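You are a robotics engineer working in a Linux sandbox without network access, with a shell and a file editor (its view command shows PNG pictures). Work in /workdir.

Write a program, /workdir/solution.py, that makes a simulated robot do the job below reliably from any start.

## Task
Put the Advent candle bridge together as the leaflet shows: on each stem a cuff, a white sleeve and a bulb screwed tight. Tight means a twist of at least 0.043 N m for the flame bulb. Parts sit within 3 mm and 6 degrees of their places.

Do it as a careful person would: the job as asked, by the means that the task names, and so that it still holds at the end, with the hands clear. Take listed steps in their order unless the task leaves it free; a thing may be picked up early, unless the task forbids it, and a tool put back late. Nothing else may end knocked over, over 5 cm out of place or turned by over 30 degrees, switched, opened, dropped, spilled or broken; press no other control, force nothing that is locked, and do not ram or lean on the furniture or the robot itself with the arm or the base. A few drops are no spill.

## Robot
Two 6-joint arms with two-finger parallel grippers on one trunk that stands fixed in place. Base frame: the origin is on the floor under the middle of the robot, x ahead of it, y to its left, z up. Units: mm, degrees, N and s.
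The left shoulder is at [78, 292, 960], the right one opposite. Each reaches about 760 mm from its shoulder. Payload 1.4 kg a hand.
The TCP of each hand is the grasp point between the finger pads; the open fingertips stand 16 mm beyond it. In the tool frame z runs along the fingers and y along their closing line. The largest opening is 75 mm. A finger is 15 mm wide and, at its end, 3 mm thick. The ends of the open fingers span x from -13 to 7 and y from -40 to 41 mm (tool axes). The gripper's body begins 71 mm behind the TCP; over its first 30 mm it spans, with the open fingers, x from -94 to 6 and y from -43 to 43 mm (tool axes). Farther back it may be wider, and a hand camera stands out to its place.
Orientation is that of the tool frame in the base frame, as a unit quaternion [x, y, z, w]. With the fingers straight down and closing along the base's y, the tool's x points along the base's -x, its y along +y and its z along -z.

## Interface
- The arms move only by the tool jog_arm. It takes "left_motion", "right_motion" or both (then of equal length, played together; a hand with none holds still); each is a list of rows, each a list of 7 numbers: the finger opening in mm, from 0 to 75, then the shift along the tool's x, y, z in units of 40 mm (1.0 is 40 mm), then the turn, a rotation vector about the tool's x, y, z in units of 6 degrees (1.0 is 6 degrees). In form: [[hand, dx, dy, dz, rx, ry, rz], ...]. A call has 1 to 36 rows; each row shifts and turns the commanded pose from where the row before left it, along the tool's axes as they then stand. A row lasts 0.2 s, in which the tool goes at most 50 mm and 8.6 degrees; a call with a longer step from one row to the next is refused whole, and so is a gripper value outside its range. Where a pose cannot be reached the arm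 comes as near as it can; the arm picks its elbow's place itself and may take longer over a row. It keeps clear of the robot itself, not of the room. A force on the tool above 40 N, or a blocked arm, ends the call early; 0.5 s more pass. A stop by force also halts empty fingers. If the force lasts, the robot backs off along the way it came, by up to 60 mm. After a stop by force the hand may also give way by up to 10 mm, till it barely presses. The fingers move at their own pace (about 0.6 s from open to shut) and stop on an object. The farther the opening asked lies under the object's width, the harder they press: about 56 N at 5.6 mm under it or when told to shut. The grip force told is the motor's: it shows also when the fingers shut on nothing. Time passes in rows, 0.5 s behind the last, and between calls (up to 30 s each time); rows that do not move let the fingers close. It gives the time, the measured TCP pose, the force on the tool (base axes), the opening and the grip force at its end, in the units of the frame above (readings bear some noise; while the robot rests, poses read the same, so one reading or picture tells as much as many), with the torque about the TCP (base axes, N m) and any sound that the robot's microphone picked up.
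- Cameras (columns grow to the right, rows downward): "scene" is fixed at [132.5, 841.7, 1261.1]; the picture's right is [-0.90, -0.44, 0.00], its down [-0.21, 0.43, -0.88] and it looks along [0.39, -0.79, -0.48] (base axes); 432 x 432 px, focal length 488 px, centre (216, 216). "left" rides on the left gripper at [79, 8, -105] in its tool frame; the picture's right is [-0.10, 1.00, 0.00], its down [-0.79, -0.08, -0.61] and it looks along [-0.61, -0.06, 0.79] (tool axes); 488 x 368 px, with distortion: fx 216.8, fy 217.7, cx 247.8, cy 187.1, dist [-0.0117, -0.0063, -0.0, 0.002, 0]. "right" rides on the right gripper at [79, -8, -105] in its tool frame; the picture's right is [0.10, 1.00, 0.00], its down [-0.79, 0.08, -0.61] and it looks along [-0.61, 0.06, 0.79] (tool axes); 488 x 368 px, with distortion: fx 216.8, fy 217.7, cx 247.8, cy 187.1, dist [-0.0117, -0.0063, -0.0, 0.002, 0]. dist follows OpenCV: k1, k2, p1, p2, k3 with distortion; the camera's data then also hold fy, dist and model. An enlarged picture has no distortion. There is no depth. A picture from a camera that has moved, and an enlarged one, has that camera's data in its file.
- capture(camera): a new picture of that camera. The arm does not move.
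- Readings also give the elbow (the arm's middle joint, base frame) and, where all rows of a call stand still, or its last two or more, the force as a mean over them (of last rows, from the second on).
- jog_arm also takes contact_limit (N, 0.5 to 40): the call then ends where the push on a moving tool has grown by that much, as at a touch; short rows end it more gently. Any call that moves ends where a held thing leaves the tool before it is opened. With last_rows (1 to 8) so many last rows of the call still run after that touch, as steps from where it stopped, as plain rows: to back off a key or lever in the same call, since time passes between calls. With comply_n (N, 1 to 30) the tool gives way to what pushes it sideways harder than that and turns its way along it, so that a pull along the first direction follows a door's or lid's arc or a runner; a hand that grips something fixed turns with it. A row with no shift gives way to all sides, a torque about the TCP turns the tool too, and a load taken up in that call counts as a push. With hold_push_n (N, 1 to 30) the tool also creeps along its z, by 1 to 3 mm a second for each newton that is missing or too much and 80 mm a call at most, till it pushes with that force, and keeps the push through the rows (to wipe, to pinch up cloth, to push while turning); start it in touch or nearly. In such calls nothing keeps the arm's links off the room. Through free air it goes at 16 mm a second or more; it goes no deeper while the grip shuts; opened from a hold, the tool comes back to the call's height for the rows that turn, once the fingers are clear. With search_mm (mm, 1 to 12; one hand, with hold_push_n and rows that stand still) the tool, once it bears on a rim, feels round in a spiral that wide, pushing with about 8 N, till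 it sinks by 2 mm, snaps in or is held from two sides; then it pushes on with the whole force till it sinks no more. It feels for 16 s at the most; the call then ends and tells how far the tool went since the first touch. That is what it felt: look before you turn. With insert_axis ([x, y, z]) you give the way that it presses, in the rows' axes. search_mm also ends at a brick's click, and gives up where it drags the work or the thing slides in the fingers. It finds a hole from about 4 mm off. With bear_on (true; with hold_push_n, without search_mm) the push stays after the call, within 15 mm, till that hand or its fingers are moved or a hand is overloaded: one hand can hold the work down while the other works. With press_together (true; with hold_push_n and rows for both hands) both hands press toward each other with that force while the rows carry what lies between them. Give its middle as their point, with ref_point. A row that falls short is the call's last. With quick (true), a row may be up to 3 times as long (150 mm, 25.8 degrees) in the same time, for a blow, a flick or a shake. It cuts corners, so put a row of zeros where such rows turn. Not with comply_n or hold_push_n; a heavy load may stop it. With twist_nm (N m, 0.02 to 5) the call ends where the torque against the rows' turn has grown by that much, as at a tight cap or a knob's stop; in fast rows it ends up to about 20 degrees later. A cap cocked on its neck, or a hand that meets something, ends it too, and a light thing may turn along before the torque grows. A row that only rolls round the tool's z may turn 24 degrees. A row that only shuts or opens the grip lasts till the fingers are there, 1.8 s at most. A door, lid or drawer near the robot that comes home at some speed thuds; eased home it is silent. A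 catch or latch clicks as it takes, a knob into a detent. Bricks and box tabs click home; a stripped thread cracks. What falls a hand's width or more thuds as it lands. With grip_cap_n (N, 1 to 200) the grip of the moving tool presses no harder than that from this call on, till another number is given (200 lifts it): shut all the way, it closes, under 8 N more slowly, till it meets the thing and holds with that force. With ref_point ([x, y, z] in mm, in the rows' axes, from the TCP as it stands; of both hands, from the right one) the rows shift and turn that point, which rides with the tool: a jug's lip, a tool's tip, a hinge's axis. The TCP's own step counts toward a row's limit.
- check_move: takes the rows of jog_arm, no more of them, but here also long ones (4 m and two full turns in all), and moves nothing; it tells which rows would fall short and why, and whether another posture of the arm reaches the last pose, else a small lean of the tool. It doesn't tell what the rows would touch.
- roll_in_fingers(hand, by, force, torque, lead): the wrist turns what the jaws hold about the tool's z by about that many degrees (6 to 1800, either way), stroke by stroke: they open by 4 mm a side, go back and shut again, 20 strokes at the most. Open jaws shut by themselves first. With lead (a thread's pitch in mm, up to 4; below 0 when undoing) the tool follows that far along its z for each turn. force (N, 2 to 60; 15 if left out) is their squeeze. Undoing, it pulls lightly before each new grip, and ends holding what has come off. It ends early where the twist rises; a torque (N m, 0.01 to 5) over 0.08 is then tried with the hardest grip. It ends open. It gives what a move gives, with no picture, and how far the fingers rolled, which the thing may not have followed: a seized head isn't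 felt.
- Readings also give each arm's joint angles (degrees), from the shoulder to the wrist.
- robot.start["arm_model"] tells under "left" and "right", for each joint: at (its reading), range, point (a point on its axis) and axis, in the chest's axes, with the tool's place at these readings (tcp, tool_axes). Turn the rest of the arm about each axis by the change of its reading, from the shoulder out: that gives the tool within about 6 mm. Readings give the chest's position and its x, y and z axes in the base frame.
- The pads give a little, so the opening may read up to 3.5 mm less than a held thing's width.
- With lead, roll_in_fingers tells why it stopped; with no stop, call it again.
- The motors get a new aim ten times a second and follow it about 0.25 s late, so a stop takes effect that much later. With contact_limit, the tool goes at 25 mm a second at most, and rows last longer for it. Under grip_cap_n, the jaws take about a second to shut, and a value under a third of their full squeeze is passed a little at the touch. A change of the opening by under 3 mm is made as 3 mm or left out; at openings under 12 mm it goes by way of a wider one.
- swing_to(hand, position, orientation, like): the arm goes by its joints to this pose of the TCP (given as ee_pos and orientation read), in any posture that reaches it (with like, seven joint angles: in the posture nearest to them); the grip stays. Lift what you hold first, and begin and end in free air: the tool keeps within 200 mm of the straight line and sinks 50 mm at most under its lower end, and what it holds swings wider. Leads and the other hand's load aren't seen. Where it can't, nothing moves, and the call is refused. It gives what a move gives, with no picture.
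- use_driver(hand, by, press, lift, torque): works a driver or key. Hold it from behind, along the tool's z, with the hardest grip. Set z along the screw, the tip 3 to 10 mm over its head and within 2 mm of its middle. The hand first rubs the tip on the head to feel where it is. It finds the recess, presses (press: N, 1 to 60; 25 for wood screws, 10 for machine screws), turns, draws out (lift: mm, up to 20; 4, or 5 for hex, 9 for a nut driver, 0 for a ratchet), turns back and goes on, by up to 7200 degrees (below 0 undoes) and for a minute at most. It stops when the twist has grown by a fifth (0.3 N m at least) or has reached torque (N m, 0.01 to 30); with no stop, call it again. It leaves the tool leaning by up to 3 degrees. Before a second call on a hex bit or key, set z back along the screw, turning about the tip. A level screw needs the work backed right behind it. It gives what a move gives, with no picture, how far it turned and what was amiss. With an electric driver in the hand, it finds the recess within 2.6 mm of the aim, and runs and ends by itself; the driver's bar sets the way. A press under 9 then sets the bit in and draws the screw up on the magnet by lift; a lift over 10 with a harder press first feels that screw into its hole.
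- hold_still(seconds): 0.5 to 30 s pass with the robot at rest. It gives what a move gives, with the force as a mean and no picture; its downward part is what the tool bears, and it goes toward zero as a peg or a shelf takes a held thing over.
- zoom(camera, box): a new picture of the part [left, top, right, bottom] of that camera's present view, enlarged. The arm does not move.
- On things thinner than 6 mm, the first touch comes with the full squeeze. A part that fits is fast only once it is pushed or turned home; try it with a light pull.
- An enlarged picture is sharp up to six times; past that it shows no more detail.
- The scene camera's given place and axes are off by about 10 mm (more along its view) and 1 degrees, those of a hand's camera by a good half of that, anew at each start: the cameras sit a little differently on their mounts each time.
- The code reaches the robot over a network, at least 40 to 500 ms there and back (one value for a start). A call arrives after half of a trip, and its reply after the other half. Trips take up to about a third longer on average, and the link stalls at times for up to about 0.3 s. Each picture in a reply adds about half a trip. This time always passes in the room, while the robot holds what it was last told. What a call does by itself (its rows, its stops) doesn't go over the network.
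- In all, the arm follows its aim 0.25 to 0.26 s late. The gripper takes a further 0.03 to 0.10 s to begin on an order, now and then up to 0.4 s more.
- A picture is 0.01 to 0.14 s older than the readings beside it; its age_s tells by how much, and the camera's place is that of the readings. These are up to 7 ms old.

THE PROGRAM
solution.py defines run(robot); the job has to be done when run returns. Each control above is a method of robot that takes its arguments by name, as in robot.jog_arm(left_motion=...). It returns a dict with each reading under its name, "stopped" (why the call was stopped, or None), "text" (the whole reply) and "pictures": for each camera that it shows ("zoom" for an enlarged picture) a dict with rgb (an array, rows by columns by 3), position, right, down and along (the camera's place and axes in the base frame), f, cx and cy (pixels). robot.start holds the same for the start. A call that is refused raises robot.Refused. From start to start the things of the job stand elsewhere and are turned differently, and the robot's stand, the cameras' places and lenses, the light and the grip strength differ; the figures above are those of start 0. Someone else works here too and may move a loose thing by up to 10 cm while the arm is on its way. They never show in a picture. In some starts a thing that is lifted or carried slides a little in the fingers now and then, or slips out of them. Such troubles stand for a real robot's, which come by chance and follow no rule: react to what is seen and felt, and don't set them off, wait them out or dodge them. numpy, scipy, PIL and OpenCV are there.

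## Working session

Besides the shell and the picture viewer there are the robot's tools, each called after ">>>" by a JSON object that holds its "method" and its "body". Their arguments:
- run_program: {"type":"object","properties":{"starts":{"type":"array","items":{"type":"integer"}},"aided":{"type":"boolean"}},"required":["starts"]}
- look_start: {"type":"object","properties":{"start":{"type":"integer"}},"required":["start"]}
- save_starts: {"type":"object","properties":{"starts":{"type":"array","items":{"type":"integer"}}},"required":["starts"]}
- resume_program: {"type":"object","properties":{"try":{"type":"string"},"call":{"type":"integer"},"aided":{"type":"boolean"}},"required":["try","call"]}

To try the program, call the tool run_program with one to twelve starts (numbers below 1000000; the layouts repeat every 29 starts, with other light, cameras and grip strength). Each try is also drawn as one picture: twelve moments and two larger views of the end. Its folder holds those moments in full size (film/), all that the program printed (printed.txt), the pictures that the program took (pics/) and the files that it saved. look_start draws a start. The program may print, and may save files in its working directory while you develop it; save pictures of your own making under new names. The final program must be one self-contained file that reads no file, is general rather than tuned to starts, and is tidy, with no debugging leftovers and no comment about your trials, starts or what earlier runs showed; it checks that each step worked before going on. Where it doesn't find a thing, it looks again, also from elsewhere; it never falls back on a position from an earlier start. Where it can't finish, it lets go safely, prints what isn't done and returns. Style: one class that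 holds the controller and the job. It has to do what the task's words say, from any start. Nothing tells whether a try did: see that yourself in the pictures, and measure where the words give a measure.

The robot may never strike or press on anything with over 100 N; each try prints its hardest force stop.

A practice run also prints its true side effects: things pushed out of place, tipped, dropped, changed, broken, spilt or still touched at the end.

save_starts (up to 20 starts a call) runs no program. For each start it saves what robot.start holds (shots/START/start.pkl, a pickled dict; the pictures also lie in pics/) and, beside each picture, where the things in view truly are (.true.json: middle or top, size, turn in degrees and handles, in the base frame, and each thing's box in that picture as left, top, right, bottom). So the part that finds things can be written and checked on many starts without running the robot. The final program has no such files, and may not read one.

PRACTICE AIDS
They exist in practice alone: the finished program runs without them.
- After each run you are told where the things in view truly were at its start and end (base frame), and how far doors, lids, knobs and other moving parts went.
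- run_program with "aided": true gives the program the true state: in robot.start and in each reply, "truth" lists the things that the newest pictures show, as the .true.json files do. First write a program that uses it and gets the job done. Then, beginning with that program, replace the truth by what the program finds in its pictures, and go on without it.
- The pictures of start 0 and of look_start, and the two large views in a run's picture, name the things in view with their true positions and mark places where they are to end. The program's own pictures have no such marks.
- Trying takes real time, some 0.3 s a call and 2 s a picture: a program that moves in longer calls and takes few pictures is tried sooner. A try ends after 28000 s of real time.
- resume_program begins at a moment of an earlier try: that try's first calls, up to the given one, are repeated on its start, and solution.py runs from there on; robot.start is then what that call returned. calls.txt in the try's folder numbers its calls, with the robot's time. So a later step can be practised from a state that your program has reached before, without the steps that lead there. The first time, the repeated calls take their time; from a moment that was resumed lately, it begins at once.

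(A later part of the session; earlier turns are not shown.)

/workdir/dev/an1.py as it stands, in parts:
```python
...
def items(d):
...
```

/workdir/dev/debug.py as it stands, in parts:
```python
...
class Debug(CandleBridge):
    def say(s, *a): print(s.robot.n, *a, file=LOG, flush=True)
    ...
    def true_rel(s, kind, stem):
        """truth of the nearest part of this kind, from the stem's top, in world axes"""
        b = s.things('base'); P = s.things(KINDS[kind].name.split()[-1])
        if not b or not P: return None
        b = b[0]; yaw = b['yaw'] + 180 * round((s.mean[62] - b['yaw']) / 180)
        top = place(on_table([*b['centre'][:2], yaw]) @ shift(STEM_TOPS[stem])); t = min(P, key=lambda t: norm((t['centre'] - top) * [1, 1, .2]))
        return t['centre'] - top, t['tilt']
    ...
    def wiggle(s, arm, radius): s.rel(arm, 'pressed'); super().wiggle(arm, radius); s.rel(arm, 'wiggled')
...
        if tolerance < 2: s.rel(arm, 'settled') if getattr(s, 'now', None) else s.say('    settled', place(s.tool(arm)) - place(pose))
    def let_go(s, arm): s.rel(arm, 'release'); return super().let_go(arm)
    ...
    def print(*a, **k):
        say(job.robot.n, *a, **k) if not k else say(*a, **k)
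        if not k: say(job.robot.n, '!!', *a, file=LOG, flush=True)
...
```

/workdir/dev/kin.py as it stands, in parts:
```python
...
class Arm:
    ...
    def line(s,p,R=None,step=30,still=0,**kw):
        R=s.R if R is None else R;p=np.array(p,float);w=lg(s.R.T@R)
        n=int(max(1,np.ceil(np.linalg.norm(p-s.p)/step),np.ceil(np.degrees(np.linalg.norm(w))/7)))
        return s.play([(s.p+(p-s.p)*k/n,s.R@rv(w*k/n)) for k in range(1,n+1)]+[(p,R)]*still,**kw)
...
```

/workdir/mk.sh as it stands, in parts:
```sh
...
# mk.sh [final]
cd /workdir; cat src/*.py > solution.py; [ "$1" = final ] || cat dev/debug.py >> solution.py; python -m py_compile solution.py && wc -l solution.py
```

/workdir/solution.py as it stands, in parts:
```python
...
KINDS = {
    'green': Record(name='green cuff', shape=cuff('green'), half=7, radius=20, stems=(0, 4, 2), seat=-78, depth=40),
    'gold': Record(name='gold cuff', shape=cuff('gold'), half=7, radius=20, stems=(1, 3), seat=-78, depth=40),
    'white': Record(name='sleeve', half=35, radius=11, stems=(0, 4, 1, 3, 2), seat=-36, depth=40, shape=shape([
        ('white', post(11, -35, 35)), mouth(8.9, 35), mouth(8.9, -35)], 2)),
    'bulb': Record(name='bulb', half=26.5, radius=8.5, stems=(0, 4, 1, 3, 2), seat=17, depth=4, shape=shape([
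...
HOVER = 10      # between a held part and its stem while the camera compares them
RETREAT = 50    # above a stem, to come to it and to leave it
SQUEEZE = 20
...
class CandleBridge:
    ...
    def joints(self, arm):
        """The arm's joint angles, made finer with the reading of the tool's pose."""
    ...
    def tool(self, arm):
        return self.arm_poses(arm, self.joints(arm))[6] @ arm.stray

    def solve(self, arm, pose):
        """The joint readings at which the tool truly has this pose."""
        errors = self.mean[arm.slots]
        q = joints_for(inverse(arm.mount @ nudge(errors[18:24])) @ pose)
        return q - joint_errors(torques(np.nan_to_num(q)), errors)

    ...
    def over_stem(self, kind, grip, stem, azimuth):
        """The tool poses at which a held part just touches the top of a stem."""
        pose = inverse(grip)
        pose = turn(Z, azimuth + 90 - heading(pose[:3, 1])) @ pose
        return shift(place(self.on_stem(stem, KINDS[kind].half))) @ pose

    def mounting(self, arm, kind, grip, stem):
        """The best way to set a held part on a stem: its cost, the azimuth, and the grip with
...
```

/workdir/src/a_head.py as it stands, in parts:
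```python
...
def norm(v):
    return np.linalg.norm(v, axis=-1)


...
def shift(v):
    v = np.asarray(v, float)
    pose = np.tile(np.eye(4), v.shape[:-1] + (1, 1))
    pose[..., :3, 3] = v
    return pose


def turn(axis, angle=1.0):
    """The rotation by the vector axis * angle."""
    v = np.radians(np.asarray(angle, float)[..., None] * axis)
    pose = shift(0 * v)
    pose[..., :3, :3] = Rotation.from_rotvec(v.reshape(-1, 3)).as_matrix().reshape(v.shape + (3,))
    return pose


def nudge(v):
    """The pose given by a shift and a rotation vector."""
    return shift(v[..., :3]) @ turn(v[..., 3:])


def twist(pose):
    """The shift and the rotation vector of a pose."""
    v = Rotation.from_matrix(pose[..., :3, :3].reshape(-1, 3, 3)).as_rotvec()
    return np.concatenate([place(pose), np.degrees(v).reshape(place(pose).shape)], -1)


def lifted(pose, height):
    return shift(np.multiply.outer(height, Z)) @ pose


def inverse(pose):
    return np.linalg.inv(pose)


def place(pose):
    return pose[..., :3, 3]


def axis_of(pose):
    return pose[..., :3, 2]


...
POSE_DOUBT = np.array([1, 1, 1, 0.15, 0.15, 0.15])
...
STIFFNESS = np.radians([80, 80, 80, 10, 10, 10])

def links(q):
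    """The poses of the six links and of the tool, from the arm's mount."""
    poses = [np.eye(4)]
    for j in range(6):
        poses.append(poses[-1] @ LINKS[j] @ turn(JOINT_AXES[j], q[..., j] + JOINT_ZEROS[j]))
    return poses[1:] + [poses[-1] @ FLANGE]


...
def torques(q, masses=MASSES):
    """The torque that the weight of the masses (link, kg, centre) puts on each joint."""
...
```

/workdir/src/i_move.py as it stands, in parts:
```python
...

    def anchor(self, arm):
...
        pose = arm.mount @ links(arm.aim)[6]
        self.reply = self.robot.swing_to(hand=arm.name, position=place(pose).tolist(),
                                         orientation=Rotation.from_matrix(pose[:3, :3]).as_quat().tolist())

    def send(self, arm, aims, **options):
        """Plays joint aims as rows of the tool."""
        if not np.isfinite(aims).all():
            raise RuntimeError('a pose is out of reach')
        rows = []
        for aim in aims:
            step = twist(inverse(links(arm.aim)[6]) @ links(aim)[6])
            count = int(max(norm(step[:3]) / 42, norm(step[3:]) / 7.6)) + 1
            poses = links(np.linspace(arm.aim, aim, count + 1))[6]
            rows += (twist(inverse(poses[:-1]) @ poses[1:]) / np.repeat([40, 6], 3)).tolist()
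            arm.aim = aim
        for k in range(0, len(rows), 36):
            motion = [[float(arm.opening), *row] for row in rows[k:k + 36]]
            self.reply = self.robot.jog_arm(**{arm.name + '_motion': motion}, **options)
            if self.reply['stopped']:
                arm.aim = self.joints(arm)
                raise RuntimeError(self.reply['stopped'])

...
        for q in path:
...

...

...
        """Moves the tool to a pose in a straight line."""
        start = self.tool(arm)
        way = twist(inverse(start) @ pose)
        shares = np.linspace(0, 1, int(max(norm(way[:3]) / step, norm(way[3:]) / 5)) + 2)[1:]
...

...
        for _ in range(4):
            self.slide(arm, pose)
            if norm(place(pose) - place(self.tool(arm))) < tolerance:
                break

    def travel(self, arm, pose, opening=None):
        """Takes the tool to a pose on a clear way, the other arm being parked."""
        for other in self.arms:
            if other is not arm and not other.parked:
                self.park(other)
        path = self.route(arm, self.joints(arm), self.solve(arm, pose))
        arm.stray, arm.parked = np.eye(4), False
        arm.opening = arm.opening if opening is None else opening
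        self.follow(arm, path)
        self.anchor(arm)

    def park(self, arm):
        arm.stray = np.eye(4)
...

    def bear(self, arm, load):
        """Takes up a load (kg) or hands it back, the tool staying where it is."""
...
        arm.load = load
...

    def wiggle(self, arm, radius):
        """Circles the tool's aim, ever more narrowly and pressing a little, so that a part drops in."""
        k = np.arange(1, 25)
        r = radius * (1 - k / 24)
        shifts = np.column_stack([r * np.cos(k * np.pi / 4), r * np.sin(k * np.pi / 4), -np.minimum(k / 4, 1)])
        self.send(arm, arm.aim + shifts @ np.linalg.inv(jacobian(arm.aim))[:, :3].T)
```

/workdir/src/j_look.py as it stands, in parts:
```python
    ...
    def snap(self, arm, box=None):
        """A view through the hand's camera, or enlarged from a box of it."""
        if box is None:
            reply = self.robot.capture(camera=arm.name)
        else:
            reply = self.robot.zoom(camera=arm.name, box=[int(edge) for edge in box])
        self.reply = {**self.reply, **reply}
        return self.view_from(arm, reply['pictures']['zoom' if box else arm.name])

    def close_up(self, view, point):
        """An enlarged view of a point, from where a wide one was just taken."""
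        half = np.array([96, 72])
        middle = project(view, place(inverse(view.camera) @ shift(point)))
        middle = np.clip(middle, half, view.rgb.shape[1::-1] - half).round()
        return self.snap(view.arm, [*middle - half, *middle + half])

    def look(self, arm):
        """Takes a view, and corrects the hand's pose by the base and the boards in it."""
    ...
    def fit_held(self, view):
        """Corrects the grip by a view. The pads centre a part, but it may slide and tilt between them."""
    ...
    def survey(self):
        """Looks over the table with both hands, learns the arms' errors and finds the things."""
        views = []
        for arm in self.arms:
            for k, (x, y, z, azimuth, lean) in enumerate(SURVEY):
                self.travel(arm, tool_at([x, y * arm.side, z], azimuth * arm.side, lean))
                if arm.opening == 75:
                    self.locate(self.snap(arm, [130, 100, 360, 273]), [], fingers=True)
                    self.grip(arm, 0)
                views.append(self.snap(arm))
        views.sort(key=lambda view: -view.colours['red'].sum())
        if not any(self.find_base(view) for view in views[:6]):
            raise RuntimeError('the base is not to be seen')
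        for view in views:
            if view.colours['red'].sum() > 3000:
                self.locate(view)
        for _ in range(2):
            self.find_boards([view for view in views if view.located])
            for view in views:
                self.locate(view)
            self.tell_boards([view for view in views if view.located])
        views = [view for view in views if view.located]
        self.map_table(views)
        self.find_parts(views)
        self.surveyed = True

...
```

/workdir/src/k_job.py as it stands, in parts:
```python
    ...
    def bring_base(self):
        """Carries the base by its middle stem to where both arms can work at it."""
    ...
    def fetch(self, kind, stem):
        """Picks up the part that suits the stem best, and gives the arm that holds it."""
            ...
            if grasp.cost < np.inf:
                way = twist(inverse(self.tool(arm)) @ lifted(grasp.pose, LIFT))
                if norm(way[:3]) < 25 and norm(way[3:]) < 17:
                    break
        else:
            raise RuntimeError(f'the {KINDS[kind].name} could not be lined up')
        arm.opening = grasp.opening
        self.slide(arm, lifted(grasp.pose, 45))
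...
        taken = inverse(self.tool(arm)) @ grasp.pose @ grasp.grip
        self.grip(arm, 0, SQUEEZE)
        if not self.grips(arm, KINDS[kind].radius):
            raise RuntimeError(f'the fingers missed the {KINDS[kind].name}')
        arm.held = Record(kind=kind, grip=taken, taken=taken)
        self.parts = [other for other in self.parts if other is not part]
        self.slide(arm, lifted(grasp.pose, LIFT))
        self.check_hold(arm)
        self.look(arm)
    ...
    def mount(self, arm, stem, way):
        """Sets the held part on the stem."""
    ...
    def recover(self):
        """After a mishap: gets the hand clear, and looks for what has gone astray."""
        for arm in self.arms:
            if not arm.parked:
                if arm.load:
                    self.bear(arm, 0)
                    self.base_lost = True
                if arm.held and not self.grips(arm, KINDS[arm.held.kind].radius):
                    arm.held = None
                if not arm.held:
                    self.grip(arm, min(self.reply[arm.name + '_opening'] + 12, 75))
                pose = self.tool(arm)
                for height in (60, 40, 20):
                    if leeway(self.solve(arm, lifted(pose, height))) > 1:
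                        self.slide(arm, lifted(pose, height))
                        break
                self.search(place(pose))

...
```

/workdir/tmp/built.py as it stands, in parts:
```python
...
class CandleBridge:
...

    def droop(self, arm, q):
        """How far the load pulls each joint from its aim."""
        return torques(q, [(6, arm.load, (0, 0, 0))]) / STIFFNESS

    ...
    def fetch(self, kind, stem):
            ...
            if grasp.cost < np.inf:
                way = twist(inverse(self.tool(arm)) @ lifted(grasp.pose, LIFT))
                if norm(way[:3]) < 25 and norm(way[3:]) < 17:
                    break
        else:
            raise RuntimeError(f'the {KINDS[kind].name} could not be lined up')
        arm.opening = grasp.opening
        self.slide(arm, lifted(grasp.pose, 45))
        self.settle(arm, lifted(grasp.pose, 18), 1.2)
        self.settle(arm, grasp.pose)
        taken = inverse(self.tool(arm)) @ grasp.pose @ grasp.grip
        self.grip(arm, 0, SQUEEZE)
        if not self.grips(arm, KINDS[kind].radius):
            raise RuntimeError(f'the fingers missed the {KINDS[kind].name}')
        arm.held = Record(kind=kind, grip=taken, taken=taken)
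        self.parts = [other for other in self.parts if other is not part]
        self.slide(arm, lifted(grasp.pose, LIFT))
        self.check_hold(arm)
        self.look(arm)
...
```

```bash
cd /workdir
python - <<'E'
def sub(f,a,b,n=1):
    s=open(f).read();assert a in s,(f,a);open(f,'w').write(s.replace(a,b) if n==0 else s.replace(a,b,n))
s=open('src/a_head.py').read();i=s.index("# How each joint trails");j=s.index("STIFFNESS =")
open('src/a_head.py','w').write(s[:i]+'''# How each joint trails its aim: by friction and by sag, both of which grow with its torque.
FRICTION = np.array([[0.27, 0.2, 0.15, 0.34, 0.42, 0.37], [0, 0.075, 0.055, 0.1, 0.36, 0]])
SAG = np.array([[0, 0.06, 0.05, 0, 0, 0], [0, 0.01, 0, 0.06, 0.22, 0]])
'''+s[j:])
s=open('src/i_move.py').read()
i=s.index("    def anchor(");j=s.index("    def send(")
s=s[:i]+'''    def anchor(self, arm):
        """Gives the arm its aim outright, since that drifts over many rows."""
        pose = arm.mount @ links(arm.aim)[6]
        self.reply = self.robot.swing_to(hand=arm.name, position=place(pose).tolist(),
                                         orientation=Rotation.from_matrix(pose[:3, :3]).as_quat().tolist())

'''+s[j:]
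i=s.index("    def droop(");j=s.index("    def travel(")
s=s[:i]+'''    def follow(self, arm, path, rest=0):
        """Leads the joints along a path, each aim being ahead by as much as its joint will trail."""
        reached, ways = self.joints(arm), [np.zeros(6)]
        for q in path:
            moves = abs(q - reached) > 0.07
            ways.append(np.where(moves, np.sign(q - reached), ways[-1]))
            reached = np.where(moves, q, reached)
        load = torques(np.nan_to_num(path), [(6, arm.load, (0, 0, 0))])
        torque = torques(np.nan_to_num(path)) + load
        aims = path + ways[1:] * (FRICTION[0] + FRICTION[1] * abs(torque)) - SAG[0] - SAG[1] * torque - load / STIFFNESS
        self.send(arm, [*aims] + [aims[-1]] * rest)

    def trace(self, arm, poses, rest=0):
        self.follow(arm, self.solve(arm, poses @ inverse(arm.stray)), rest)

    def slide(self, arm, pose, step=18):
        """Moves the tool to a pose in a straight line."""
        start = self.tool(arm)
        way = twist(inverse(start) @ pose)
        shares = np.linspace(0, 1, int(max(norm(way[:3]) / step, norm(way[3:]) / 5)) + 2)[1:]
        self.trace(arm, start @ nudge(shares[:, None] * way))

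    def settle(self, arm, pose, tolerance=1.4):
        """Slides to a pose, and tries again while the tool has stopped too far from it."""
        for _ in range(4):
            self.slide(arm, pose)
            if norm(place(pose) - place(self.tool(arm))) < tolerance:
                break

'''+s[j:]
s=s.replace('''        self.follow(arm, path)

    def park''','''        self.follow(arm, path)
        self.anchor(arm)

    def park''')
i=s.index("    def bear(");j=s.index("    def wiggle(")
s=s[:i]+'''    def bear(self, arm, load):
        """Takes up a load (kg) or hands it back, the tool staying where it is."""
        change = torques(self.joints(arm), [(6, load - arm.load, (0, 0, 0))]) / STIFFNESS
        arm.load = load
        self.send(arm, np.linspace(arm.aim, arm.aim - change, 5)[1:])

'''+s[j:]
open('src/i_move.py','w').write(s)
sub('src/k_job.py',"""        for arm in self.arms:
            self.anchor(arm)
""","""        for arm in self.arms:
            arm.aim = self.joints(arm)
            self.anchor(arm)
""")
sub('src/k_job.py',"                self.anchor(arm)\n                self.search","                self.search")
sub('src/k_job.py',"""        self.settle(arm, lifted(grasp.pose, 18), 1.2)
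        self.settle(arm, grasp.pose)
""","""        self.settle(arm, lifted(grasp.pose, 18), 2)
        self.settle(arm, lifted(grasp.pose, -0.5), 1.8)
""")
sub('src/j_look.py',"""        if box is None:
            reply""","""        if box is None:
            self.send(arm, [arm.aim])
            reply""")
sub('src/j_look.py',"""            self.send(arm, [arm.aim])
""","")
sub('dev/debug.py',"def settle(s, arm, pose, tolerance=0.7):","def settle(s, arm, pose, tolerance=1.4):")
sub('dev/debug.py',"if tolerance == .7:","if tolerance < 2:")
E
cat > dev/ex14.py <<'E'


class Exp(Debug):
    def run(s):
        for arm in s.arms: arm.aim = s.joints(arm); s.anchor(arm)
        s.survey(); s.bring_base(); rng = np.random.default_rng(1); pick = int(s.robot.start['left_ee_pos'][0] * 10)
        for kind, stem, force in (('white', 1, 25), ('green', 4, 200), ('bulb', 0, 30)):
            global SQUEEZE; SQUEEZE = force
            for _ in range(3):
                try: arm = s.fetch(kind, stem); break
                except RuntimeError as e: print(e); s.recover()
            held = arm.held; way = s.mounting(arm, kind, held.grip, stem)
            if way.grip is not held.grip: held.grip, held.taken = way.grip, held.taken @ turn(Y, 180)
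            above = lambda h: lifted(s.over_stem(kind, held.grip, stem, way.azimuth), h)
            s.travel(arm, above(RETREAT)); s.look(arm); a = axis_of(held.grip); res = {}
            def spiral(goal, r, z, per):
                k = np.arange(len(r)) * 2 * np.pi / per
                s.trace(arm, shift(np.c_[r * np.cos(k), r * np.sin(k), z]) @ goal)
            def old(goal): s.slide(arm, lifted(goal, -4), 2); s.wiggle(arm, 5)
            def rose(goal):
                k = np.arange(24); r = 2.5 * np.sin(k * np.pi / 2); s.trace(arm, shift(np.c_[r * np.cos(k * .3), r * np.sin(k * .3), np.linspace(0, -6, 24)]) @ goal)
            def tap(goal):
                k = np.arange(24); r = np.linspace(2.5, .5, 24); s.trace(arm, shift(np.c_[r * np.cos(k * .9), r * np.sin(k * .9), np.linspace(0, -6, 24) + 1.2 * (-1) ** k * (k < 21)]) @ goal)
            plans = dict(old=old, sp25=lambda g: spiral(g, np.linspace(2.5, .3, 24), np.linspace(0, -6, 24), 6), sp4=lambda g: spiral(g, np.r_[0, 1.5, 3, np.linspace(4, .3, 21)], np.linspace(0, -6, 24), 6), rose=rose, tap=tap)
            for i in range(5):
                s.settle(arm, above(HOVER), 2); s.fit_held(s.close_up(s.look(arm), place(s.tool(arm) @ held.grip)))
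                off = 1.5 * np.array([np.cos(i * 1.26), np.sin(i * 1.26), 0])
                for name, f in plans.items():
                    s.slide(arm, shift(off) @ above(4)); f(shift(off) @ above(0)); r = s.true_rel(kind, stem); e = place(s.tool(arm)) - place(above(0))
                    res.setdefault(name, []).append('%d/%d(%d)' % (r[0][2] - KINDS[kind].half, e[2], min(r[1], 180 - r[1]))); s.say(name, off, e, r)
                    s.slide(arm, lifted(s.tool(arm), 4 - e[2]))
            print(kind, arm.name, 'lean %d' % np.degrees(np.arctan2(-a[0], -a[2])), '; '.join(k + ' ' + ' '.join(v) for k, v in res.items()))
            s.slide(arm, above(30)); s.mount(arm, stem, s.mounting(arm, kind, held.grip, stem)) if kind == 'bulb' else None
            while arm.held:
                try: s.mount(arm, stem, s.mounting(arm, kind, held.grip, stem))
                except RuntimeError as e:
                    print(e); s.recover(); pick += 1
                    if pick % 4 == 0: return
Debug = Exp
E
sed -i 's/super().settle(arm, pose, tolerance)/CandleBridge.settle(s, arm, pose, tolerance)/' dev/debug.py; cat src/*.py dev/debug.py dev/ex14.py > solution.py; python -m py_compile solution.py
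```

```text
(no output)
```

>>> {"method": "run_program", "body": {"starts": [0,1,12], "aided": true}}

```text
start 0: the program ran to its end; ended at 915 s after 450 calls; force stops 0; side effects: none; picture: runs/024_start0/film.png
truly, at the start (base frame, mm): stepped candle base middle [470.0, 3.0, 817.0], turned 171.0 degrees; candle cuff middle [430.0, 439.0, 755.0], turned 78.0 degrees; candle sleeve middle [623.0, 431.0, 775.0], turned 33.0 degrees; candle cuff middle [560.0, 360.0, 755.0], turned 99.0 degrees; candle sleeve middle [407.0, 284.0, 783.0], turned -78.0 degrees; candle cuff middle [329.0, 262.0, 754.0], turned 114.0 degrees; candle sleeve middle [452.0, 322.0, 783.0], turned -46.0 degrees; candle cuff middle [543.0, -184.0, 755.0], turned -106.0 degrees; candle sleeve middle [329.0, -376.0, 775.0], turned -4.0 degrees; candle cuff middle [553.0, -379.0, 753.0], turned 7.0 degrees; candle sleeve middle [622.0, -249.0, 783.0], turned 76.0 degrees; flame bulb middle [509.0, 478.0, 748.0], turned 80.0 degrees; flame bulb middle [579.0, 240.0, 747.0], turned 93.0 degrees; flame bulb middle [306.0, 312.0, 748.0], turned -129.0 degrees; flame bulb middle [601.0, -145.0, 747.0], turned 126.0 degrees; flame bulb middle [415.0, -272.0, 755.0], turned 8.0 degrees
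truly, at the end (base frame, mm): stepped candle base middle [422.0, 25.0, 817.0], turned 94.0 degrees; candle cuff middle [430.0, 439.0, 755.0], turned 78.0 degrees; candle sleeve middle [623.0, 431.0, 775.0], turned 33.0 degrees; candle cuff middle [560.0, 360.0, 755.0], turned 99.0 degrees; candle sleeve middle [407.0, 284.0, 783.0], turned -78.0 degrees; candle cuff middle [329.0, 262.0, 754.0], turned 114.0 degrees; candle sleeve middle [452.0, 322.0, 783.0], turned -46.0 degrees; candle cuff middle [543.0, -184.0, 755.0], turned -106.0 degrees; candle sleeve middle [427.0, -37.0, 825.0], turned 130.0 degrees; candle sleeve middle [622.0, -249.0, 783.0], turned 76.0 degrees; flame bulb middle [509.0, 478.0, 748.0], turned 80.0 degrees; flame bulb middle [579.0, 240.0, 747.0], turned 93.0 degrees; flame bulb middle [306.0, 312.0, 748.0], turned -129.0 degrees; flame bulb middle [601.0, -145.0, 747.0], turned 126.0 degrees; flame bulb middle [536.0, -86.0, 748.0], turned -5.0 degrees; second candle board middle [511.0, -265.0, 752.0], turned -92.0 degrees
183 white right lean 21 old -13/-12(1) -2/-2(0) -12/-12(1) 2/2(1) -11/-11(1); sp25 -7/-7(1) 0/-1(1) -4/-5(0) -5/-5(0) -5/-5(1); sp4 -8/-7(1) -6/-7(1) -6/-6(0) -7/-6(0) -2/-2(1); rose -7/-6(0) -6/-5(1) -6/-5(1) -5/-3(1) -7/-5(1); tap -7/-6(1) -6/-5(1) -5/-5(1) -5/-4(1) -7/-5(1)
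310 green right lean 61 old -10/-10(0) -2/-2(1) -1/-2(1) -10/-10(1) -1/-1(1); sp25 -8/-8(1) -7/-5(1) -1/-2(1) -5/-6(1) -8/-8(0); sp4 0/-1(2) -6/-5(1) -4/-4(1) -7/-7(0) -6/-6(0); rose 0/0(2) -7/-5(1) 0/0(1) -6/-5(1) -7/-5(1); tap -1/-2(1) -9/-8(2) 0/0(1) -2/-3(0) -2/-2(0)
435 bulb right lean 67 old -3/-4(0) 0/-2(1) -3/-4(0) 0/-2(2) 0/-2(1); sp25 -3/-4(0) -3/-5(0) -3/-5(0) 0/-2(2) 0/-1(1); sp4 0/0(2) 0/-2(2) -3/-5(0) 0/-2(2) 0/-2(1); rose 0/0(2) 0/-1(2) -2/-3(1) 0/-1(2) 0/-1(1); tap 0/0(2) 0/-2(2) 0/-1(2) 0/-2(2) 0/-1(1)
calls 450 pics 71 wall 988 cpu 38

start 1: the program ran to its end; ended at 1077 s after 479 calls; force stops 0; side effects: advent bulb5 is still touched; picture: runs/024_start1/film.png
truly, at the start (base frame, mm): stepped candle base middle [554.0, 59.0, 817.0], turned -89.0 degrees; candle cuff middle [668.0, 354.0, 752.0], turned -125.0 degrees; candle sleeve middle [428.0, 444.0, 783.0], turned 164.0 degrees; candle cuff middle [457.0, 386.0, 755.0], turned -124.0 degrees; candle sleeve middle [469.0, 456.0, 783.0], turned 77.0 degrees; candle cuff middle [367.0, 275.0, 752.0], turned 61.0 degrees; candle sleeve middle [620.0, 261.0, 783.0], turned 37.0 degrees; candle cuff middle [598.0, -168.0, 752.0], turned 172.0 degrees; candle sleeve middle [448.0, -162.0, 783.0], turned 64.0 degrees; candle cuff middle [398.0, -362.0, 753.0], turned 99.0 degrees; candle sleeve middle [419.0, -266.0, 783.0], turned 99.0 degrees; flame bulb middle [359.0, 385.0, 747.0], turned -36.0 degrees; flame bulb middle [550.0, 474.0, 747.0], turned -80.0 degrees; flame bulb middle [568.0, 368.0, 755.0], turned -79.0 degrees; flame bulb middle [609.0, -382.0, 755.0], turned -73.0 degrees; flame bulb middle [391.0, -181.0, 747.0], turned -8.0 degrees
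truly, at the end (base frame, mm): stepped candle base middle [438.0, 58.0, 817.0], turned -104.0 degrees; candle cuff middle [668.0, 354.0, 752.0], turned -125.0 degrees; candle sleeve middle [428.0, 444.0, 783.0], turned 164.0 degrees; candle cuff middle [457.0, 386.0, 755.0], turned -124.0 degrees; candle sleeve middle [469.0, 456.0, 783.0], turned 77.0 degrees; candle cuff middle [468.0, 178.0, 777.0], turned 136.0 degrees; candle sleeve middle [620.0, 261.0, 783.0], turned 37.0 degrees; candle cuff middle [598.0, -168.0, 752.0], turned 172.0 degrees; candle sleeve middle [448.0, -162.0, 783.0], turned 64.0 degrees; candle cuff middle [398.0, -362.0, 753.0], turned 99.0 degrees; candle sleeve middle [424.0, -2.0, 825.0], turned 100.0 degrees; flame bulb middle [359.0, 385.0, 747.0], turned -36.0 degrees; flame bulb middle [550.0, 474.0, 747.0], turned -80.0 degrees; flame bulb middle [568.0, 368.0, 755.0], turned -79.0 degrees; flame bulb middle [609.0, -382.0, 755.0], turned -73.0 degrees; flame bulb middle [72.0, 76.0, 147.0], turned -117.0 degrees
187 white right lean 19 old -13/-12(1) -8/-8(1) -6/-6(0) -14/-12(0) -14/-12(1); sp25 -10/-9(1) -9/-9(0) -5/-6(1) -9/-7(0) -8/-6(0); sp4 -8/-8(1) -6/-5(0) 0/-1(1) -6/-4(1) -9/-7(0); rose -7/-5(1) -7/-6(0) -7/-6(1) -7/-4(1) -5/-2(1); tap -7/-5(1) -8/-7(0) -7/-5(1) -5/-3(1) -10/-7(1)
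320 green left lean -17 old -12/-11(1) -12/-10(1) -13/-11(1) 0/0(0) -13/-11(1); sp25 -2/-2(1) 0/0(0) -5/-4(0) -2/0(1) -9/-7(1); sp4 -6/-6(1) -4/-3(1) -5/-5(1) -2/-1(1) -6/-4(1); rose -7/-5(1) -7/-5(1) -6/-5(1) -2/0(1) -9/-6(2); tap -7/-6(0) -7/-5(1) -5/-3(1) -8/-5(2) -8/-6(1)
463 bulb right lean -58 old -3/-1(0) -3/-3(0) -3/-3(0) -3/-3(0) -3/-3(0); sp25 -3/0(0) -3/-2(0) -3/-2(0) -3/-2(0) -3/-2(0); sp4 -3/0(0) -3/-2(0) -3/-1(0) -3/-2(0) -3/-2(0); rose -3/-1(0) -3/-2(0) -3/-1(0) -3/-2(0) -3/-2(0); tap -3/-1(0) -3/-2(0) -3/-3(0) -3/-2(0) -3/-3(0)
calls 479 pics 71 wall 1104 cpu 40

start 12: the program ran to its end; ended at 940 s after 456 calls; force stops 0; side effects: none; picture: runs/024_start12/film.png
truly, at the start (base frame, mm): stepped candle base middle [485.0, 36.0, 817.0], turned 8.0 degrees; candle cuff middle [452.0, 306.0, 755.0], turned 167.0 degrees; candle sleeve middle [387.0, 502.0, 783.0], turned -94.0 degrees; candle cuff middle [611.0, 439.0, 753.0], turned 23.0 degrees; candle sleeve middle [420.0, 428.0, 783.0], turned -18.0 degrees; candle cuff middle [340.0, 295.0, 755.0], turned -33.0 degrees; candle sleeve middle [505.0, 550.0, 751.0], turned -180.0 degrees; candle cuff middle [437.0, -153.0, 755.0], turned -64.0 degrees; candle sleeve middle [531.0, -146.0, 783.0], turned -151.0 degrees; candle cuff middle [317.0, -171.0, 747.0], turned 78.0 degrees; candle sleeve middle [511.0, -99.0, 783.0], turned -116.0 degrees; flame bulb middle [514.0, 374.0, 755.0], turned 88.0 degrees; flame bulb middle [625.0, 500.0, 748.0], turned 57.0 degrees; flame bulb middle [621.0, 361.0, 751.0], turned -88.0 degrees; flame bulb middle [406.0, -279.0, 755.0], turned 127.0 degrees; flame bulb middle [564.0, -264.0, 755.0], turned 1.0 degrees
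truly, at the end (base frame, mm): stepped candle base middle [435.0, 75.0, 817.0], turned 55.0 degrees; candle cuff middle [452.0, 306.0, 755.0], turned 167.0 degrees; candle sleeve middle [400.0, 24.0, 825.0], turned -127.0 degrees; candle cuff middle [611.0, 439.0, 753.0], turned 23.0 degrees; candle sleeve middle [420.0, 428.0, 783.0], turned -18.0 degrees; candle cuff middle [507.0, 175.0, 777.0], turned -68.0 degrees; candle sleeve middle [505.0, 550.0, 751.0], turned -180.0 degrees; candle cuff middle [437.0, -153.0, 755.0], turned -64.0 degrees; candle sleeve middle [531.0, -146.0, 783.0], turned -151.0 degrees; candle cuff middle [317.0, -171.0, 747.0], turned 78.0 degrees; candle sleeve middle [511.0, -99.0, 783.0], turned -116.0 degrees; flame bulb middle [364.0, -27.0, 878.0], turned -121.0 degrees; flame bulb middle [625.0, 500.0, 748.0], turned 57.0 degrees; flame bulb middle [628.0, 369.0, 748.0], turned 44.0 degrees; flame bulb middle [406.0, -279.0, 755.0], turned 127.0 degrees; flame bulb middle [564.0, -264.0, 755.0], turned 1.0 degrees
185 white left lean 20 old -11/-11(0) -12/-11(1) -1/0(1) -13/-12(1) -12/-12(2); sp25 -7/-7(0) -7/-6(0) -6/-6(1) -5/-4(1) -5/-5(3); sp4 -8/-8(1) -6/-6(0) -6/-6(1) -6/-5(1) -6/-6(3); rose 0/0(2) -8/-6(0) -7/-5(2) -7/-6(1) -5/-5(3); tap -5/-5(1) -6/-5(0) -6/-5(2) -7/-5(2) -6/-6(3)
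310 green left lean 19 old -12/-11(0) -12/-11(0) -13/-12(0) -11/-10(0) 0/0(1); sp25 -8/-7(0) -6/-6(0) -7/-6(0) -6/-6(1) -7/-6(0); sp4 -7/-6(0) -6/-5(0) -7/-6(1) -7/-6(1) -8/-8(1); rose -7/-5(1) -7/-5(0) -7/-5(0) -7/-6(1) 0/0(0); tap 0/0(1) -6/-5(1) -8/-6(1) -7/-5(1) -7/-6(1)
442 bulb left lean -49 old -3/-3(0) -3/-4(0) -3/-2(0) -3/-3(0) -3/-4(0); sp25 0/0(1) -3/-4(0) -3/-2(1) -3/-2(0) -3/-3(0); sp4 -3/-3(0) -1/-2(1) -3/-2(0) -3/-3(0) -3/-4(0); rose -3/-3(0) -3/-2(0) -3/-2(0) -3/-5(0) -3/-3(0); tap -3/-2(0) -3/-2(0) -3/-2(0) -3/-4(0) -3/-2(1)
calls 456 pics 71 wall 922 cpu 42
```

```bash
cd /workdir && wc -l src/*.py dev/*.py && cat mk.sh
```

```text
   183 src/a_head.py
    95 src/b_shapes.py
   258 src/c_vision.py
    90 src/d_room.py
    33 src/e_class.py
    48 src/f_model.py
   229 src/g_see.py
   184 src/h_plan.py
    93 src/i_move.py
   138 src/j_look.py
   207 src/k_job.py
    43 dev/an1.py
    44 dev/an2.py
    28 dev/an3.py
    18 dev/an5.py
    21 dev/an6.py
    80 dev/arm1.py
    15 dev/cal0.py
    33 dev/col.py
    78 dev/debug.py
    10 dev/det.py
     9 dev/det2.py
    11 dev/det3.py
    15 dev/ex10.py
    19 dev/ex11.py
    30 dev/ex12.py
    39 dev/ex13.py
    39 dev/ex14.py
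    26 dev/ex2.py
    31 dev/ex3.py
    45 dev/ex4.py
    37 dev/ex5.py
    19 dev/ex6.py
    15 dev/ex7.py
    12 dev/ex8.py
    14 dev/ex9.py
    14 dev/exc.py
    58 dev/fing.py
    82 dev/kin.py
    15 dev/lay.py
     7 dev/maps.py
    48 dev/off.py
    17 dev/pl1.py
    13 dev/pl2.py
    23 dev/pl3.py
    13 dev/rep.py
    11 dev/show.py
    16 dev/views.py
   134 dev/vis0.py
  2740 total
#!/bin/bash
# mk.sh [final]
cd /workdir; cat src/*.py > solution.py; [ "$1" = final ] || cat dev/debug.py >> solution.py; python -m py_compile solution.py && wc -l solution.py
```

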